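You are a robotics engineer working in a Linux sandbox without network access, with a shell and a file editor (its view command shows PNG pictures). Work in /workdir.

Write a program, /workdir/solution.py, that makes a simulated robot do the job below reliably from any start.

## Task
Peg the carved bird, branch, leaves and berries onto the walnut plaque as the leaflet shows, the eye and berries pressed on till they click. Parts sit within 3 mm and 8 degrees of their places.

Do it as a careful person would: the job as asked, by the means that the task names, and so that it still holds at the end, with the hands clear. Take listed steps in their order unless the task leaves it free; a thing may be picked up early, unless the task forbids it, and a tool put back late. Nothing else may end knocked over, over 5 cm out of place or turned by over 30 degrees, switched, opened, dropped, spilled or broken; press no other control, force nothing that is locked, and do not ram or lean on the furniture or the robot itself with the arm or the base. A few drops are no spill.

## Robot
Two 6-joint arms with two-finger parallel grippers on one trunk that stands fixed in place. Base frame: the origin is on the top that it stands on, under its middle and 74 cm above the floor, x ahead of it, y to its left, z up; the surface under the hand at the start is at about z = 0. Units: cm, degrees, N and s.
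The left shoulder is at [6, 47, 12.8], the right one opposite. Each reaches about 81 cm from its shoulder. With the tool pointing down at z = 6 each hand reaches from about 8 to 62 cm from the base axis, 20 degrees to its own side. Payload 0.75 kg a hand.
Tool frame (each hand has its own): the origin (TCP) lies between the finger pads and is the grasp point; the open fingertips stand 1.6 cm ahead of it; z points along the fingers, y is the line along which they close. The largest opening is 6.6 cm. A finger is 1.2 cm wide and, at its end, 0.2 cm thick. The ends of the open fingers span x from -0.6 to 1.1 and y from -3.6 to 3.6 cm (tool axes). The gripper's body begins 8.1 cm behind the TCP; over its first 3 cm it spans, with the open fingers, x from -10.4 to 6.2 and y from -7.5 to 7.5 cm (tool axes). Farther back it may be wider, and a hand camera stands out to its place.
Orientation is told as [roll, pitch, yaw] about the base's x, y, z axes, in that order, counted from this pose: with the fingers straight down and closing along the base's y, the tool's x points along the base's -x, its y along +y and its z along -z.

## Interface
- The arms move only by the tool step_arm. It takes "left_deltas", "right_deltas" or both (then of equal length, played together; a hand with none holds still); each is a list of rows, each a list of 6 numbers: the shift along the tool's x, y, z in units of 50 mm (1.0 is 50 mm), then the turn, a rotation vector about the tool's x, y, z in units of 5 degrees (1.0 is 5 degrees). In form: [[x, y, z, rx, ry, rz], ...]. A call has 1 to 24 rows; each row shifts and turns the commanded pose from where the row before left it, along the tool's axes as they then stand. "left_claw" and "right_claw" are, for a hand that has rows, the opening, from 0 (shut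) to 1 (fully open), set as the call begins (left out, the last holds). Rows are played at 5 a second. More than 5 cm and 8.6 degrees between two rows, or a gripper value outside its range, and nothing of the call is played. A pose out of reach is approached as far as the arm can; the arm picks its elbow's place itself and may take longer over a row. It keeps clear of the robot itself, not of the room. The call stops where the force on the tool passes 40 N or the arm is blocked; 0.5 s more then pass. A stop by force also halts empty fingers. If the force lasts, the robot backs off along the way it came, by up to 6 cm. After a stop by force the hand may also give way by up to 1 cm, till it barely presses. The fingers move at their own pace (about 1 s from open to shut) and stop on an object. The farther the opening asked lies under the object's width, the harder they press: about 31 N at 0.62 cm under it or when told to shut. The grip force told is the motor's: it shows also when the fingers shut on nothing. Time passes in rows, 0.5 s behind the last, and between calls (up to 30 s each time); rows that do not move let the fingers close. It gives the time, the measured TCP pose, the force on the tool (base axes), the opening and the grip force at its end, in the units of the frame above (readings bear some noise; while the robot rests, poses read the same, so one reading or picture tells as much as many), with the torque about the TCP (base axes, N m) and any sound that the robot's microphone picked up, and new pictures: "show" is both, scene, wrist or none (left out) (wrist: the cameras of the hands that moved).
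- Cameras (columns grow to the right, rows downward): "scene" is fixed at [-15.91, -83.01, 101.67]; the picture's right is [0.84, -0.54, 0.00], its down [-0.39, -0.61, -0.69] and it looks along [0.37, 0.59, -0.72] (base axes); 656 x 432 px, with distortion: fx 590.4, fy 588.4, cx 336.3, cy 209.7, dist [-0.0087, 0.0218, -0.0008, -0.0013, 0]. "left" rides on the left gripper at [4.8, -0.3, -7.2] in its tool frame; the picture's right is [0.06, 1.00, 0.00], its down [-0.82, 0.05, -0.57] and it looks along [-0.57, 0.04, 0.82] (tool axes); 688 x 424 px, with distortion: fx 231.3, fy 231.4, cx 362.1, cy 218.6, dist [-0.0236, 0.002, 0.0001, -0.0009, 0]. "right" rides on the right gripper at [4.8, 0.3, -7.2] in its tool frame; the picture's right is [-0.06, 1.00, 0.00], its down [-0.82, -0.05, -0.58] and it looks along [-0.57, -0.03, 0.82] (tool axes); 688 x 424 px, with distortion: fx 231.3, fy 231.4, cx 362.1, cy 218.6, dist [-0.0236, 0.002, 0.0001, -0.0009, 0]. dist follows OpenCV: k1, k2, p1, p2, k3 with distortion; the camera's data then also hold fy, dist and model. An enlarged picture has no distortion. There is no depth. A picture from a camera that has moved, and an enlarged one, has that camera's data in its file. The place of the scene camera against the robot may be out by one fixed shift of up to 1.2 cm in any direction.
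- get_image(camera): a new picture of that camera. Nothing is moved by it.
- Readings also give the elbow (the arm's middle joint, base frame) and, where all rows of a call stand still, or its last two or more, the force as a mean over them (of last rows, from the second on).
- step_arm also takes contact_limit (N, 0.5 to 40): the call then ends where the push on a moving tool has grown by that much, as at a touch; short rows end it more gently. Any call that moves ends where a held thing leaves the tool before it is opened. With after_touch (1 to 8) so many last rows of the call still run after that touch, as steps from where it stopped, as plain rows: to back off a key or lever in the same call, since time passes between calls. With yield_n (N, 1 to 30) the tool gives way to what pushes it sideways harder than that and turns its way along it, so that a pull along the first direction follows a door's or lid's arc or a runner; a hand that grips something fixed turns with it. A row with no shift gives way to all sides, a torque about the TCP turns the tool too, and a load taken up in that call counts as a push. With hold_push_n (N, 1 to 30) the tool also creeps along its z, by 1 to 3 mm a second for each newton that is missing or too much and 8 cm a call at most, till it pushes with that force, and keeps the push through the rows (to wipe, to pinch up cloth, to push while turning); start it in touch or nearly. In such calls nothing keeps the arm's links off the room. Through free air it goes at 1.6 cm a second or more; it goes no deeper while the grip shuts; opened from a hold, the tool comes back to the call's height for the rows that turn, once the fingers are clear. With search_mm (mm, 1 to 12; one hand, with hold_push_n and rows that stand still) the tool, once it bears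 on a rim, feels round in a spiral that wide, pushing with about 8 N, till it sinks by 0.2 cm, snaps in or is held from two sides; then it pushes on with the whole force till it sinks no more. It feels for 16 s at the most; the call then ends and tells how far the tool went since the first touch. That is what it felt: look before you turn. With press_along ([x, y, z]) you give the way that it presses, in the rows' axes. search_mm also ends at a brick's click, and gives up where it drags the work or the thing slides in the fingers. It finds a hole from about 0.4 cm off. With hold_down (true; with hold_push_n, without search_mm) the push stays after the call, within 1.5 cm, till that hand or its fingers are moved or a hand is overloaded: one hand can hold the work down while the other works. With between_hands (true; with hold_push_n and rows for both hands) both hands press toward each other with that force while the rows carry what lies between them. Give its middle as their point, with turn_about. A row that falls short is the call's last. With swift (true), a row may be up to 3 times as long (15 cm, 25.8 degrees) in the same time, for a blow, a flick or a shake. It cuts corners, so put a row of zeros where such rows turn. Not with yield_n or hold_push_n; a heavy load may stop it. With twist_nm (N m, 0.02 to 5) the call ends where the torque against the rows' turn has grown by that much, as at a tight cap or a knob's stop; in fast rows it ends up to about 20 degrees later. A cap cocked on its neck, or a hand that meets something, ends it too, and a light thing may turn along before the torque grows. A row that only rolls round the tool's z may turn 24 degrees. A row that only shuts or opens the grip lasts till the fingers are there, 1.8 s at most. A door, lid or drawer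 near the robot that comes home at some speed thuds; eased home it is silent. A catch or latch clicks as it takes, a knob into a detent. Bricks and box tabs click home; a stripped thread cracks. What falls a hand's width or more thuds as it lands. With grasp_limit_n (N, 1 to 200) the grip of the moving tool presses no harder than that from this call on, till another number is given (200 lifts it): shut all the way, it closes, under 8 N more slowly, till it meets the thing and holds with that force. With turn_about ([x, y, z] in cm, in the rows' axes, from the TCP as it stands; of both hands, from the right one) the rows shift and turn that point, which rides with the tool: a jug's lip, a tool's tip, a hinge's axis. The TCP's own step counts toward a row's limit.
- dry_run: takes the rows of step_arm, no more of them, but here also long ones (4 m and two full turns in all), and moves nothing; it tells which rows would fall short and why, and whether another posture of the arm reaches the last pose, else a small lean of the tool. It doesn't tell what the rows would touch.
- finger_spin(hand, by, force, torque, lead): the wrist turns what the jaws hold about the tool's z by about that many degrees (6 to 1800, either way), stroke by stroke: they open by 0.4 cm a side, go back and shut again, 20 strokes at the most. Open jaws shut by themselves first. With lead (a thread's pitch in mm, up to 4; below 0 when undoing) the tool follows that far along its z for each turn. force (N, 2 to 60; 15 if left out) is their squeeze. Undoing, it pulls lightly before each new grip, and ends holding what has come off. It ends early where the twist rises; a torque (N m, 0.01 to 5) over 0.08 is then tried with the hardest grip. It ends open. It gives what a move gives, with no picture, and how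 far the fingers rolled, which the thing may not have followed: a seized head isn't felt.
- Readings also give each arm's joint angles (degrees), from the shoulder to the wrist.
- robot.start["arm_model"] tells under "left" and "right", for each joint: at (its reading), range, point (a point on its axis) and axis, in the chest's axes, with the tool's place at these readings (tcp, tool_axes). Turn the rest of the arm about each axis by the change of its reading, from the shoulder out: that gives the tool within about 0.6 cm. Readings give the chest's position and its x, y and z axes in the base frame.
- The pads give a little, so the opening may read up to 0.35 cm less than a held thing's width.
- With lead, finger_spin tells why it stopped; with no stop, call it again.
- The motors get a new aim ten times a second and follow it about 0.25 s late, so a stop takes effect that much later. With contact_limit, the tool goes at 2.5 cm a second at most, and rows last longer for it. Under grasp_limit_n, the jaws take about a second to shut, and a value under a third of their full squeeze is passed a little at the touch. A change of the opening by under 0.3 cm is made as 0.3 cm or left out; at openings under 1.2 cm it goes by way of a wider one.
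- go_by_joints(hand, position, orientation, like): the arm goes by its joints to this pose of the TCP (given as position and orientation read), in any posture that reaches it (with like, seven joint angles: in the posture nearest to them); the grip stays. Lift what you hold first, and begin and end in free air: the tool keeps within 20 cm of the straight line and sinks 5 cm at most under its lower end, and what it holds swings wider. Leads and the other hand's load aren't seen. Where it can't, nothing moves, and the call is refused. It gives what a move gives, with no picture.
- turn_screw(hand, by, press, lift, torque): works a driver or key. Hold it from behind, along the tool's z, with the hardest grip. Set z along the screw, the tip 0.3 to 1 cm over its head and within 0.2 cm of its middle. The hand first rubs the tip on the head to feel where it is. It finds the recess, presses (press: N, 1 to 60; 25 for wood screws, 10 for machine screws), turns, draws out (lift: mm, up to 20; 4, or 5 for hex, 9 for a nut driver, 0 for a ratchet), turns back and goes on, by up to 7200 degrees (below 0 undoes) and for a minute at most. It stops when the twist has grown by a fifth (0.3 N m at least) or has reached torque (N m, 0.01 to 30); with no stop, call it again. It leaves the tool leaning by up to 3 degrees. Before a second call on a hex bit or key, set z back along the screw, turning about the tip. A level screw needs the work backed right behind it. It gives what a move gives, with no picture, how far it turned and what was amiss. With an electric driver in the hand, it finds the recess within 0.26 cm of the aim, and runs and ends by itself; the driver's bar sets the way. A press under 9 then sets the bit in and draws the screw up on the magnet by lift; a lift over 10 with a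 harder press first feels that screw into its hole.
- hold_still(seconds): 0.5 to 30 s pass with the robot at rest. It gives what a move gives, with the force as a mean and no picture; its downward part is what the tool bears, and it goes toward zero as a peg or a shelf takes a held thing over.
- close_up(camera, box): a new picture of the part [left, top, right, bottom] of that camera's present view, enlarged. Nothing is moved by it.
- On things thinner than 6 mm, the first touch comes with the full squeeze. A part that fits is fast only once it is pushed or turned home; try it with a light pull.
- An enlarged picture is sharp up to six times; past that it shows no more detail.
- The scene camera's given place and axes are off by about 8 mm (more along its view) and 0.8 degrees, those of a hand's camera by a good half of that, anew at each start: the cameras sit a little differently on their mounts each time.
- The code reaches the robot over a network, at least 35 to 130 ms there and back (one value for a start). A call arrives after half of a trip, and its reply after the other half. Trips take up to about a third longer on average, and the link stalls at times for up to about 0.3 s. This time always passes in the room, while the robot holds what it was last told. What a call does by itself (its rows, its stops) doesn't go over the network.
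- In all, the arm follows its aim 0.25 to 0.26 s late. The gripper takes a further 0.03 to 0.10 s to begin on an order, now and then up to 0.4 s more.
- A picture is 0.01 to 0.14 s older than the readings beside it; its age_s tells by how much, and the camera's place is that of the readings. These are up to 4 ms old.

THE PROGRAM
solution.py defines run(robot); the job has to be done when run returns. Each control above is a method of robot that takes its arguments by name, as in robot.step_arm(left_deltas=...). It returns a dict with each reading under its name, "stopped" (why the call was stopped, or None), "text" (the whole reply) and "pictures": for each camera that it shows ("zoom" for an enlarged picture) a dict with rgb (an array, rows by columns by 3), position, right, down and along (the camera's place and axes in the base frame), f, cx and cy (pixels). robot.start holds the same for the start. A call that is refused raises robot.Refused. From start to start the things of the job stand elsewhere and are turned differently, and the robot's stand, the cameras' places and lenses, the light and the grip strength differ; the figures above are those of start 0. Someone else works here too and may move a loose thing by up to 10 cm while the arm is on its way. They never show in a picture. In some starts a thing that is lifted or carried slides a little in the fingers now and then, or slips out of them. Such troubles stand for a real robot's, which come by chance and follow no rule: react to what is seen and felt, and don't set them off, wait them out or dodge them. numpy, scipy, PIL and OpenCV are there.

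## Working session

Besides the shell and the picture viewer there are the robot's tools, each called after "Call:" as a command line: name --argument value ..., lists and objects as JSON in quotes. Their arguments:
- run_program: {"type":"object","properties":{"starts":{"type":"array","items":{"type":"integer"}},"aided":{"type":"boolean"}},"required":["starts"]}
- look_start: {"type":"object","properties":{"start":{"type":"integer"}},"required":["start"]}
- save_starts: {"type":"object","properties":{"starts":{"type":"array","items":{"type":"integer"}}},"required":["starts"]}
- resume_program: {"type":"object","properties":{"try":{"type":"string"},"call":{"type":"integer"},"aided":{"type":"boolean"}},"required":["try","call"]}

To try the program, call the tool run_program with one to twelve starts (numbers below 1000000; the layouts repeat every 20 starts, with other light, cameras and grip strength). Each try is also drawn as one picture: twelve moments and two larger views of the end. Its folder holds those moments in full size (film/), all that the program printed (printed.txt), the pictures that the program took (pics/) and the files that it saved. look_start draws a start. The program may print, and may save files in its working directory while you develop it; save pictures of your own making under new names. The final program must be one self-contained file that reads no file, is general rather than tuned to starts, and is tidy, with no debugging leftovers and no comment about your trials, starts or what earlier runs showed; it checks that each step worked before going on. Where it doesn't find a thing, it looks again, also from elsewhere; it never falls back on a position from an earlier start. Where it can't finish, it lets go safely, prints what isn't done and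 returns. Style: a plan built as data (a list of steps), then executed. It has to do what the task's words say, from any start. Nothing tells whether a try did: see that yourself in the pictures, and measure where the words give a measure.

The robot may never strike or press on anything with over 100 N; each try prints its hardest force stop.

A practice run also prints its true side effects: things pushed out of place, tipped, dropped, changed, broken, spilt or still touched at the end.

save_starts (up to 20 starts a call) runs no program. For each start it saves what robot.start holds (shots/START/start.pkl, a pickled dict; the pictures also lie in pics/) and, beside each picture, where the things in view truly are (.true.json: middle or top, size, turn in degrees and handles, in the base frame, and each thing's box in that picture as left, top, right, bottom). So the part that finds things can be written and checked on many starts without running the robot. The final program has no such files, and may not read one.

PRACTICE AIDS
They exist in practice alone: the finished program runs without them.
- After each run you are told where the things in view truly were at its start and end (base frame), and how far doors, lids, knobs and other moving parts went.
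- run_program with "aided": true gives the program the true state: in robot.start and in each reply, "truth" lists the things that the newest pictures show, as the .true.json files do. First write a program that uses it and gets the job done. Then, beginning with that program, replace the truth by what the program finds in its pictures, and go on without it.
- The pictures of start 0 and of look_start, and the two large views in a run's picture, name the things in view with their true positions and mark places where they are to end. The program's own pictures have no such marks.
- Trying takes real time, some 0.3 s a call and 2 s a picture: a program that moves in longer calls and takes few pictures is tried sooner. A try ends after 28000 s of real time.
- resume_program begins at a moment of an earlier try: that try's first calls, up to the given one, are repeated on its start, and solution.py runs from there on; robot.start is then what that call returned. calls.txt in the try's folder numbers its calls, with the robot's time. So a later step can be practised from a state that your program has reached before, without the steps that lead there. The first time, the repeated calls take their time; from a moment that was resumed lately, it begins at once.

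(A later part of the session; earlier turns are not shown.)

```bash
cd /workdir && python tidy.py && n=$(grep -n "^class Kind" solution.py | cut -d: -f1) && sed -n "1,$((n-2))p" solution.py
```

```text
undefined set()
unused set()
unused attrs set()
2075 lines
"""Peg the carved bird, branch, leaves and berries onto the walnut plaque.

Lengths are in cm.  A pose is a 4 x 4 matrix; a twist is a shift followed by a rotation vector.
"""
from dataclasses import dataclass
from functools import lru_cache
from itertools import islice, product

import cv2
import numpy as np
from scipy.ndimage import gaussian_filter1d
from scipy.optimize import least_squares
from scipy.spatial.transform import Rotation

DEG = np.pi / 180
UP = np.array([0.0, 0.0, 1.0])


class Setback(Exception):
    """A step did not work this time."""


class Failure(Exception):
    """The job cannot be finished."""


# ------------------------------------------------------------------------------------ geometry

def turn(vector):
    return cv2.Rodrigues(np.asarray(vector, float))[0]


def turn_vector(rotation):
    return Rotation.from_matrix(rotation).as_rotvec()


def pose(rotation=None, position=(0, 0, 0)):
    result = np.eye(4)
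    if rotation is not None:
        result[:3, :3] = rotation
    result[:3, 3] = position
    return result


def flat_pose(x, y, z, yaw):
    return pose(turn([0, 0, yaw]), (x, y, z))


def shift(x, y, z):
    return pose(None, (x, y, z))


def inv(T):
    return pose(T[:3, :3].T, -T[:3, :3].T @ T[:3, 3])


def twist(T):
    return np.r_[T[:3, 3], turn_vector(T[:3, :3])]


def from_twist(x):
    return pose(turn(x[3:]), x[:3])


def apply(T, points):
    return np.asarray(points, float) @ T[:3, :3].T + T[:3, 3]


def unit(v):
    v = np.asarray(v, float)
    return v / (np.linalg.norm(v, axis=-1, keepdims=True) + 1e-12)


def yaw_of(T):
    return np.arctan2(T[1, 0] - T[0, 1], T[0, 0] + T[1, 1])


def tilt_of(T):
    return np.arccos(np.clip(T[2, 2], -1, 1))


def wrap(angle):
    return (angle + np.pi) % (2 * np.pi) - np.pi


def lift(xy, z):
    """Plane points as points in space at height z."""
    xy = np.asarray(xy, float)
    return np.concatenate([xy, np.broadcast_to(z, xy.shape[:-1])[..., None]], -1)


def hand_pose(position, yaw=0.0, pitch=0.0):
    """A tool pose with the fingers down; a positive pitch swings the camera side up."""
    return pose(turn([0, 0, yaw]) @ turn([0, pitch, 0]) @ np.diag([-1.0, 1, -1]), position)


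# ----------------------------------------------------------------------------------- the plaque
# Plaque frame: origin in the middle of its face, x to the right and y upward as in the leaflet.

PLAQUE_TOP = 3.0
LEAF_INLAY = np.array([(2.455, 0), (1.15, -0.81), (-0.245, -1.157), (-1.55, -0.905), (-2.455, 0),
                       (-1.55, 0.905), (-0.245, 1.157), (1.15, 0.81)])
LEAF_PLACES = [(-8.475, 5.085, 130), (-8.092, 0.048, 160), (6.236, 5.46, 49.8), (9.461, 1.021, 10),
               (9.232, -5.032, -35.1)]
INLAYS = {
    "branch": [(-11.272, -4.169), (-6.022, -2.67), (-1.626, -2.078), (-0.133, -2.08), (0.166, -3.801),
               (-1.633, -3.798), (-5.865, -4.296), (-10.87, -5.584)],
    "tail": [(0.369, -1.931), (2.076, -1.934), (4.277, -6.612), (2.874, -6.911), (1.481, -6.61)],
    "body": [(-4.113, 6.145), (-2.955, 6.691), (-2.105, 7.334), (-1.204, 7.445), (-0.548, 7.178),
             (-0.161, 6.573), (0.2, 4.937), (0.262, 4.656), (1.125, 3.473), (1.828, 2.302), (2.2, 1.124),
             (2.297, 0.003), (2.228, -1.198), (2.008, -1.662), (1.185, -1.446), (0.393, -1.517), (-0.674, -1.713),
             (-1.596, -1.111), (-2.551, -0.224), (-2.963, 0.642), (-3.348, 1.614), (-3.581, 3.026),
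             (-3.546, 4.22), (-3.376, 5.304)],
    **{f"leaf {i + 1}": apply(flat_pose(x, y, 0, yaw * DEG), lift(LEAF_INLAY, 0))[:, :2]
       for i, (x, y, yaw) in enumerate(LEAF_PLACES)},
}
TWIGS = [[(-6.902, 3.175), (-5.828, 1.218), (-5.748, -0.746), (-5.238, -2.363)],
         [(-4.45, -4.217), (-5.043, -6.179)],
         [(4.701, 3.595), (4.397, 2.004), (4.701, -0.41), (5.399, -2.201), (7.235, -3.633)],
         [(2.779, -1.205), (7.022, 0.607)]]


# -------------------------------------------------------------------------------------- pictures

# A tone is (log red/green, log green/blue, log green): shade changes only the last of the three.
MAT_TONE = np.array([-0.08, 0.11, 4.9])


class View:
    """An undistorted picture with the camera's pose as the robot reads it."""

    def __init__(self, picture):
        self.rgb = picture["rgb"].astype(np.float32)
        red, green, blue = np.moveaxis(np.log(self.rgb + 8), -1, 0)
        self.tones = np.dstack([red - green, green - blue, green])
        self.mat = MAT_TONE
        self.f = picture["f"]
        self.centre = np.array([picture["cx"], picture["cy"]])
        axes = np.array([picture["right"], picture["down"], picture["along"]]).T
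        self.read = pose(Rotation.from_matrix(axes).as_matrix(), picture["position"])
        self.camera = self.read
        self.hidden = np.zeros(self.rgb.shape[:2], np.uint8)

    def project(self, points):
        """Pixels of points that are given in the camera's frame."""
        return points[..., :2] / np.maximum(points[..., 2:], 0.5) * self.f + self.centre

    def ground(self, pixels, z):
        """Where the rays through these pixels meet the level z."""
        rays = lift((np.asarray(pixels) - self.centre) / self.f, 1.0) @ self.camera[:3, :3].T
        return self.camera[:3, 3] + rays * (z - self.camera[2, 3]) / np.minimum(rays[..., 2:], -1e-3)

    def toward(self, point, z):
        """Where the ray through this point meets the level z."""
        eye = self.camera[:3, 3]
        return point + (eye - point) * (z - point[2]) / (eye[2] - point[2])

    def shows(self, pixels, mask=None, margin=3):
        height, width = self.hidden.shape
        inside = ((pixels > margin) & (pixels < [width - 1 - margin, height - 1 - margin])).all(-1)
        column, row = np.moveaxis(np.where(inside[..., None], pixels + 0.5, 0).astype(int), -1, 0)
        return inside & ((self.hidden if mask is None else mask)[row, column] == 0)


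def sample(image, pixels):
    if not pixels.size:
        return np.zeros(pixels.shape[:-1] + image.shape[2:], np.float32)
    pixels = pixels.astype(np.float32)
    return cv2.remap(image, pixels[..., 0], pixels[..., 1], cv2.INTER_CUBIC, borderMode=cv2.BORDER_REPLICATE)


def grown(mask, pixels):
    return cv2.dilate(mask, np.ones((2 * pixels + 1,) * 2, np.uint8))


def peak(profiles, score):
    """The best-scoring local maximum of each profile: its place in samples and its score."""
    inner = profiles[:, 1:-1]
    score = np.where((inner >= profiles[:, :-2]) & (inner >= profiles[:, 2:]), score[:, 1:-1], -1)
    rows, best = np.arange(len(profiles)), score.argmax(1) + 1
    before, at, after = (profiles[rows, best + k] for k in (-1, 0, 1))
    return best + np.clip(0.5 * (before - after) / (before - 2 * at + after - 1e-9), -0.5, 0.5), score.max(1)


def image_normals(view, T, points, tangents):
    pixels = view.project(apply(T, points))
    along = unit(view.project(apply(T, points + 0.01 * tangents)) - pixels)
    return pixels, along[:, ::-1] * [1, -1]


@dataclass
class Matches:
    """Model points, and for each the line in the picture on which it was found."""
    points: np.ndarray
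    pixels: np.ndarray
    normals: np.ndarray
    sigmas: np.ndarray

    @staticmethod
    def join(groups):
        return Matches(*(np.concatenate([getattr(g, name) for g in groups])
                         for name in ("points", "pixels", "normals", "sigmas")))

    def errors(self, view, T):
        return ((self.pixels - view.project(apply(T, self.points))) * self.normals).sum(1)


def solve_pose(view, T, matches, prior, prior_weight, scale):
    """Robust least squares for a model's pose in the camera's frame; gives it with its information."""
    for _ in range(4):
        X = apply(T, matches.points)
        slope = np.c_[matches.normals, -(matches.normals * X[:, :2]).sum(1) / X[:, 2]] * view.f / X[:, 2:]
        slope = slope @ T[:3, :3]
        J = np.c_[slope, np.cross(matches.points, slope)]
        errors = matches.errors(view, T)
        weights = 1 / (matches.sigmas ** 2 * (1 + (errors / scale) ** 2) ** 2 * max(scale, 1) ** 2)
        information = J.T @ (J * weights[:, None])
        pull = J.T @ (weights * errors) + prior_weight @ twist(inv(T) @ prior)
        T = T @ from_twist(np.linalg.solve(information + prior_weight, pull))
    return T, information


def pose_weight(position, tilt, yaw=None):
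    """Information matrix of a pose that is known to within these amounts."""
    return np.diag(1 / np.r_[np.broadcast_to(position, 3), tilt, tilt, yaw or tilt] ** 2)


# ------------------------------------------------------------------------------ seeing the plaque

def plaque_lines(covered=()):
    """Start, end and width of each inlaid line that no part lies on."""
    lines = [(a, b, 0.2) for twig in TWIGS for a, b in zip(twig, twig[1:])]
    for name, outline in INLAYS.items():
        if name not in covered:
            lines += [(a, b, 0.07) for a, b in zip(outline, np.roll(outline, -1, 0))]
    return [(np.array(a), np.array(b), width) for a, b, width in lines]


def line_samples(lines, step=0.2):
    rows = []
    for a, b, width in lines:
        length = np.linalg.norm(b - a)
        rows += [(*(a + (b - a) * t / length), 0, *unit(b - a), 0, width) for t in np.arange(0.15, length - 0.15, step)]
    rows = np.array(rows)
    return rows[:, :3], rows[:, 3:6], rows[:, 6]


def match_lines(view, T, samples, reach, mask=None):
    """Look for the bright inlay within reach of each sample; also tells how many samples were in view."""
    points, tangents, widths = samples
    seen = view.shows(view.project(apply(T, points)), mask, 6) & (apply(T, points)[:, 2] > 1)
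    points, tangents, widths = points[seen], tangents[seen], widths[seen]
    if not len(points):
        return Matches(points, np.zeros((0, 2)), np.zeros((0, 2)), widths), 0
    across = np.cross(UP, tangents)
    offsets = np.arange(-reach - 0.26, reach + 0.27, 0.02)
    strip = points[:, None] + across[:, None] * offsets[:, None]
    light = sum(sample(view.rgb[..., 1], view.project(apply(T, strip + k * tangents[:, None])))
                for k in (-0.06, 0, 0.06))
    light = np.log(np.maximum(light, 0) + 20)
    narrow, broad = (gaussian_filter1d(light, sigma, axis=1) for sigma in (1.5, 3))
    middle = np.where(widths[:, None] < 0.1, narrow, broad)[:, 12:-12]
    place, contrast = peak(middle, middle - np.maximum(narrow[:, :-24], narrow[:, 24:]))
    found = points + across * (offsets[12] + 0.02 * place)[:, None]
    pixels, normals = image_normals(view, T, found, tangents)
    good = contrast > 0.2
    return Matches(points[good], pixels[good], normals[good], np.full(good.sum(), 0.7)), len(points)


def search_plaque(view, around, span, yaws):
    """Template search for the inlay pattern in the levelled picture; gives a score and the plaque's pose."""
    scale = 8
    steps = np.arange(-span * scale, span * scale) / scale
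    grid = lift(np.stack(np.meshgrid(steps + around[0], steps + around[1]), -1), PLAQUE_TOP)
    X = apply(inv(view.camera), grid)
    pixels = view.project(X)
    light = np.log(view.rgb[..., 1] + 10)
    ridges = np.minimum(cv2.morphologyEx(light, cv2.MORPH_TOPHAT, np.ones((9, 9))), 0.4)
    ridges = sample(cv2.GaussianBlur(ridges, (0, 0), 1), pixels) * (view.shows(pixels) & (X[..., 2] > 1))
    ridges = cv2.GaussianBlur(ridges.astype(np.float32), (0, 0), 1.2)
    ridges -= cv2.GaussianBlur(ridges, (0, 0), 4)
    half, best = 13 * scale, (-np.inf,)
    for yaw in yaws:
        for size in (0.94, 1.0, 1.06):
            template = np.zeros((2 * half + 1,) * 2, np.float32)
            for a, b, _ in plaque_lines():
                ends = apply(flat_pose(0, 0, 0, yaw), lift([a, b], 0))[:, :2] * size * scale + half
                cv2.line(template, *map(tuple, np.rint(ends * 16).astype(int)), 1, 1, cv2.LINE_8, 4)
            template = cv2.GaussianBlur(template, (0, 0), 1)
            _, score, _, corner = cv2.minMaxLoc(cv2.matchTemplate(ridges, template / template.sum(), cv2.TM_CCORR))
            best = max(best, (score, yaw, size, corner))
    score, yaw, size, corner = best
    centre = lift((np.array(corner) + half) / scale - span + around[:2], PLAQUE_TOP)
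    eye = view.camera[:3, 3]
    return score, flat_pose(*(eye + (centre - eye) / size), yaw)


def fit_plaque(view, T, weight, reaches=(0.6, 0.5, 0.35, 0.2, 0.12, 0.1)):
    """Refine the bare plaque's pose in the camera's frame; gives it, its information and the share of lines found."""
    samples, prior = line_samples(plaque_lines()), T
    for reach in reaches:
        matches, count = match_lines(view, T, samples, reach)
        T, information = solve_pose(view, T, matches, prior, weight, max(1, 0.5 * reach * view.f / T[2, 3]))
    return T, information, (abs(matches.errors(view, T)) < 1).sum() / max(count, 100)


# ----------------------------------------------------------------------------- seeing the fingers
# One finger's outline as its own camera sees it, in the tool's frame, y counted from its pad.

FINGER = np.array([(1.273, 1.137, -0.5), (0.858, 0.159, 1.655), (0.858, 0, 1.655), (-0.147, 0, 1.66),
                   (-0.926, 0.217, -0.5)])
FINGERTIP = np.array([0.355, 0, 1.655])


def finger_outlines(outline, opening):
    return [((outline + [0, opening / 2, 0]) * [1, side, 1])[::side] for side in (1, -1)]


def finger_mask(view, T, opening):
    outline = FINGER.copy()
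    outline[[0, 4]] += 2.8 * (FINGER[[0, 4]] - FINGER[[1, 3]])
    mask = np.zeros_like(view.hidden)
    for corners in finger_outlines(outline, opening):
        cv2.fillPoly(mask, [np.rint(view.project(apply(T, corners))).astype(np.int32)], 1)
    return grown(mask, int(1.5 + view.f / 200))


def fit_fingers(view, T, opening):
    """Refine the tool's pose in the camera's frame; gives it and the share of the outline found."""
    edges = [(a + (b - a) * t, unit(b - a)) for corners in finger_outlines(FINGER, opening)
             for a, b in zip(corners, corners[1:]) if np.linalg.norm(b - a) > 0.5 for t in np.linspace(0.1, 0.9, 12)]
    points, tangents = map(np.array, zip(*edges))
    prior, light = T, view.rgb.mean(2)
    for reach in (70, 50, 30, 15, 8, 4, 3):
        pixels, normals = image_normals(view, T, points, tangents)
        offsets = np.arange(-reach - 4, reach + 4.1, 0.5)
        profiles = sample(light, pixels[:, None] + normals[:, None] * offsets[:, None])
        fall = -gaussian_filter1d(profiles, 2, axis=1, order=1)
        place, contrast = peak(fall, fall / (gaussian_filter1d(profiles, 2, axis=1) + 10))
        pixels = pixels + normals * (offsets[0] + 0.5 * place)[:, None]
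        good = (contrast > 0.04) & view.shows(pixels, np.zeros_like(view.hidden))
        matches = Matches(points[good], pixels[good], normals[good], np.full(good.sum(), 1.5))
        T, _ = solve_pose(view, T, matches, prior, pose_weight(0.6, 0.2 * DEG), max(1, reach / 2))
    return T, (abs(matches.errors(view, T)) < 1.5).sum() / len(points)


# ------------------------------------------------------------------------------- seeing the parts

GRAZING = 0.22


class Shape:
    """A solid made of stacked rings (counter-clockwise, lowest first), with samples along its edges."""

    def __init__(self, rings, rounded=False):
        self.rings = rings
        self.corners = rings.reshape(-1, 3)
        self.middle = (self.corners.min(0) + self.corners.max(0)) / 2
        self.size = np.ptp(self.corners, axis=0)
        index = np.arange(len(self.corners)).reshape(rings.shape[:2])
        beside = np.roll(index, -1, 1)
        self.quads = np.stack([index[:-1], beside[:-1], beside[1:], index[1:]], -1).reshape(-1, 4)
        a, b, c, d = self.corners[self.quads.T]
        walls = unit(np.cross(c - a, d - b)).reshape(len(rings) - 1, -1, 3)
        level = np.broadcast_to(UP, walls[:1].shape)
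        faces = np.concatenate([-level, walls, level])
        starts, ends = np.r_[index, index[:-1]].ravel(), np.r_[beside, index[1:]].ravel()
        pairs = np.stack([np.r_[faces[:-1], np.roll(walls, 1, 1)], np.r_[faces[1:], walls]], 2).reshape(-1, 2, 3)
        spans = self.corners[ends] - self.corners[starts]
        step = np.clip(self.size.max() / 40, 0.07, 0.16)
        counts = np.maximum(np.rint(np.linalg.norm(spans, axis=1) / step).astype(int), 1)
        edge = np.repeat(np.arange(len(counts)), counts)
        along = np.concatenate([(np.arange(count) + 0.5) / count for count in counts])
        self.points = self.corners[starts][edge] + spans[edge] * along[:, None]
        self.tangents, self.faces = unit(spans)[edge], pairs[edge]
        self.sharp = (self.faces[:, 0] * self.faces[:, 1]).sum(1) < 0.8
        self.glossy = rounded & (self.faces[..., 2] < 0.01)
        self.carved_above = rings[1, 0, 2] + 0.01 if rounded else np.inf
        if rounded:
            self.sharp &= np.maximum(starts, ends)[edge] < index[2, 0]

    def draw(self, size, pixels):
        """The solid's silhouette, given the pixels of its corners."""
        pixels = np.rint(np.clip(pixels, -9000, 9000) * 16).astype(np.int32)
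        mask = np.zeros(size, np.uint8)
        for quad in pixels[self.quads]:
            cv2.fillConvexPoly(mask, quad, 1, shift=4)
        for cap in pixels.reshape(len(self.rings), -1, 2)[[0, -1]]:
            cv2.fillPoly(mask, [cap], 1, shift=4)
        return mask

    def mask(self, view, T):
        return self.draw(view.hidden.shape, view.project(apply(T, self.corners)))

    def edges(self, view, T):
        """The samples on the outline and on creases in view: index, pixel, outward normal, is on the outline.

        A wall that is seen at a grazing angle mirrors its surroundings, so its crease counts as the outline.
        """
        front = (self.faces * unit(inv(T)[:3, 3] - self.points)[:, None]).sum(2)
        shown = (front > GRAZING * self.glossy).sum(1)
        outermost = front.prod(1) < 0
        chosen = np.flatnonzero((outermost & (shown == 1)) | (self.sharp & (shown > 0) & (
            np.where(self.glossy, 1, front).min(1) > 0.15)))
        points, outline = self.points[chosen], shown[chosen] == 1
        pixels, normals = image_normals(view, T, points, self.tangents[chosen])
        outward = view.project(apply(T, points + 0.01 * self.faces[chosen].sum(1))) - pixels
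        normals *= np.sign((outward * normals).sum(1))[:, None]
        seen = view.shows(pixels) & (~outermost[chosen] | view.shows(pixels + 2 * normals, self.mask(view, T), 0))
        return chosen[seen], pixels[seen], normals[seen], outline[seen]


def carving(polygon, wall, margin, top=((1, 0.25),)):
    """A flat part with upright walls; its outline cuts the polygon's blunt corners and stands out by a margin.

    Each ring of its rounded top is given by its size, as a share of the first, and its height over the wall.
    """
    polygon = np.array(polygon, float)[::-1]
    outline = []
    for before, corner, after in zip(np.roll(polygon, 1, 0), polygon, np.roll(polygon, -1, 0)):
        blunt = unit(corner - before) @ unit(after - corner) > 0.45
        outline += [corner + (before - corner) / 4, corner + (after - corner) / 4] if blunt else [corner]
    inward = unit(np.roll(outline, -1, 0) - outline)[:, ::-1] * [-1, 1]
    before = np.roll(inward, 1, 0)
    mitres = (inward + before) / (1 + (inward * before).sum(1, keepdims=True))
    outline, inset = outline - margin * mitres, outline + 0.25 * mitres
    rings = [lift(share * inset + (1 - share) * inset.mean(0), wall + rise) for share, rise in top]
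    return Shape(np.array([lift(outline, 0), lift(outline, wall), *rings]), True)


def bead(profile):
    """A turned part, from its radius at each height."""
    angles = np.arange(28) * 2 * np.pi / 28
    return Shape(np.array([lift(radius * np.c_[np.cos(angles), np.sin(angles)], z) for radius, z in profile]))
```

```bash
cd /workdir && grep -v "#DEV" src/50_arm.py src/60_calibration.py -h
```

```text
# -------------------------------------------------------------------------------------- the arms

JOINTS = [0, 1, 3, 4, 5, 6]
SIDE_BOUND = 57.0           # beyond this y stand a wall on the left and other people's things on the right
ELBOW_BOUNDS = (-55.0, 52.0)


class Chain:
    """Forward and inverse kinematics of an arm, as its motors read it."""

    def __init__(self, start, side):
        model, chest = start["arm_model"][side], [0, 0, start["chest position"][2]]
        self.zero = np.radians(model["at"])[JOINTS]
        self.limits = np.radians(model["range"])[JOINTS]
        self.points = np.array(model["point"])[JOINTS] + chest
        self.axes = unit(np.array(model["axis"])[JOINTS])
        rotation = Rotation.from_matrix(np.transpose(model["tool_axes"])).as_matrix()
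        self.tool = pose(rotation, np.add(model["tcp"], chest))
        self.upright = self.frames(np.zeros(6))

    def frames(self, q):
        """The tool's pose, and each joint's axis and a point on it."""
        R, p, axes, points = np.eye(3), np.zeros(3), [], []
        for axis, point, angle in zip(self.axes, self.points, q - self.zero):
            axes.append(R @ axis)
            points.append(R @ point + p)
            R = R @ turn(axis * angle)
            p = points[-1] - R @ point
        return pose(R, p) @ self.tool, np.array(axes), np.array(points)

    def forward(self, q):
        return self.frames(q)[0]

    def jacobian(self, q):
        T, axes, points = self.frames(q)
        return T, np.r_[np.cross(axes, T[:3, 3] - points).T, axes.T]

    def inverse(self, goal, q):
        """The joints next to q that give this pose, or None."""
        q = np.array(q, float)
        for _ in range(30):
            T, J = self.jacobian(q)
            error = np.r_[goal[:3, 3] - T[:3, 3], turn_vector(goal[:3, :3] @ T[:3, :3].T)]
            if abs(error).max() < 1e-5:
                return q
            step = np.linalg.solve(J.T @ J + 1e-6 * np.eye(6), J.T @ error)
            q += step / max(1, abs(step).max() / 0.5)
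        return None

    def solve(self, goal):
        """The joints for this pose with the elbow up, in closed form; None where it is out of easy reach."""
        tool, axes, (_, shoulder, elbow, _, wrist, _) = self.upright
        upper, lower = np.linalg.norm(elbow - shoulder), np.linalg.norm(wrist - elbow)
        x, y, z = goal[:3, 3] - goal[:3, 2] * (tool[2, 3] - wrist[2]) - shoulder
        span = np.sqrt(x * x + y * y + z * z)
        if not 0.3 < span / (upper + lower) < 0.985:
            return None
        waist, slope = np.arctan2(y, x), np.arccos(z / span)
        first = slope - np.arccos((upper ** 2 + span ** 2 - lower ** 2) / (2 * upper * span))
        first -= np.arcsin((elbow[0] - shoulder[0]) / upper)
        second = slope + np.arccos((lower ** 2 + span ** 2 - upper ** 2) / (2 * lower * span))
        R = (turn([0, 0, waist]) @ turn([0, second, 0])).T @ goal[:3, :3]
        q = np.array([waist, first, second - first, np.arctan2(R[1, 2], R[0, 2]), np.arccos(R[2, 2]),
                      np.arctan2(R[2, 1], -R[2, 0])]) * np.sign(axes.sum(1))
        inside = (q > self.limits[:, 0] + 8 * DEG) & (q < self.limits[:, 1] - 8 * DEG)
        elbow_y = shoulder[1] + upper * np.sin(first) * np.sin(waist)
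        return q if inside.all() and q[4] > 12 * DEG and ELBOW_BOUNDS[0] < elbow_y < ELBOW_BOUNDS[1] else None


def read_tool(reply, side):
    rotation = Rotation.from_euler("xyz", reply[side + "_orientation"], degrees=True).as_matrix()
    return pose(rotation @ np.diag([-1.0, 1, -1]), reply[side + "_position"])


# ------------------------------------------------------------------------------------ calibration

# Spread of an arm's errors: six joint offsets, the shift of its foot, the twist of its camera's mount.
ERROR_SPREAD = np.r_[np.radians([0.5, 0.2, 0.2, 2, 2, 3]), 0.5, 0.2, 0.1, 0.3, 0.35, 0.6, np.radians([0.25] * 3)]
# Hand poses for looking at the plaque: shift from its middle, yaw and pitch, for the left hand.
PLAQUE_LOOKS = [(0, 3, 12, 0, 0), (0, 4, 9, -90, 0), (0, 4, 9, -170, 0), (-4, 8, 9, -60, -30), (-3, 10, 7, -70, 25),
                (-2, 6, 9, 70, 15), (-3, 3, 9, -10, -25)]


def adjust(arms, plaque, sightings):
    """Fit the arms' errors and the plaque's place to the sightings; gives the plaque's pose."""
    def residuals(x):
        place = flat_pose(x[0], x[1], PLAQUE_TOP, x[2])
        errors = dict(zip(arms, x[3:].reshape(-1, 15) * ERROR_SPREAD))
        return np.concatenate([x[3:]] + [
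            whiten @ twist(inv(arm.camera_at(q, errors[arm]) @ seen) @ place) for arm, q, seen, whiten in sightings])

    start = np.concatenate([[*plaque[:2, 3], yaw_of(plaque)]] + [arm.errors / ERROR_SPREAD for arm in arms])
    x = least_squares(residuals, start, loss="soft_l1", f_scale=3, max_nfev=15).x
    for arm, errors in zip(arms, x[3:].reshape(-1, 15)):
        arm.errors = errors * ERROR_SPREAD
    return flat_pose(x[0], x[1], PLAQUE_TOP, x[2])


def sight_plaque(arm, around, span, yaws):
    """The plaque's pose in the camera's frame and its information, or None."""
    view = arm.look()
    _, rough = search_plaque(view, around, span, yaws)
    seen, information, share = fit_plaque(view, inv(view.camera) @ rough, pose_weight(2, 6 * DEG))
    return (seen, information) if share > 0.5 else None


def find_fingers(arm):
    """Find out where the fingers stand before the camera."""
    tips = np.concatenate(finger_outlines(FINGER, arm.opening))
    fingers, share = fit_fingers(arm.look(apply(arm.tool, tips), 0.8), arm.fingers, arm.opening)
    if share > 0.5:
        arm.fingers = fingers


def rest_pose(arm):
    return hand_pose([31, 38 * arm.sign, 22])


def calibrate(arms):
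    """Find the plaque, and learn from views of it how far each arm's readings are off."""
    for arm in arms:
        find_fingers(arm)
        arm.go(rest_pose(arm))
    plaque, sightings = None, []
    for arm in arms:
        for x, y, z, yaw, pitch in PLAQUE_LOOKS:
            middle = np.array([32, 0, PLAQUE_TOP]) if plaque is None else plaque[:3, 3]
            arm.go(hand_pose(middle + [x, y * arm.sign, z], yaw * arm.sign * DEG, pitch * DEG))
            if plaque is None:
                sighting = sight_plaque(arm, middle[:2], 26, np.radians(np.arange(0, 360, 3)))
            else:
                sighting = sight_plaque(arm, middle[:2], 18, yaw_of(plaque) + np.radians(np.arange(-12, 13, 2)))
            if sighting:
                seen, information = sighting
                spread = np.linalg.inv(information) + np.linalg.inv(pose_weight(0.03, 0.1 * DEG))
                sightings.append((arm, arm.q, seen, np.linalg.inv(np.linalg.cholesky(spread))))
                plaque = adjust(arms, arm.camera @ seen if plaque is None else plaque, sightings)
        arm.go(rest_pose(arm))
        if sum(sighting[0] is arm for sighting in sightings) < 4:
            raise Failure("the plaque was not seen")
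    return plaque
```

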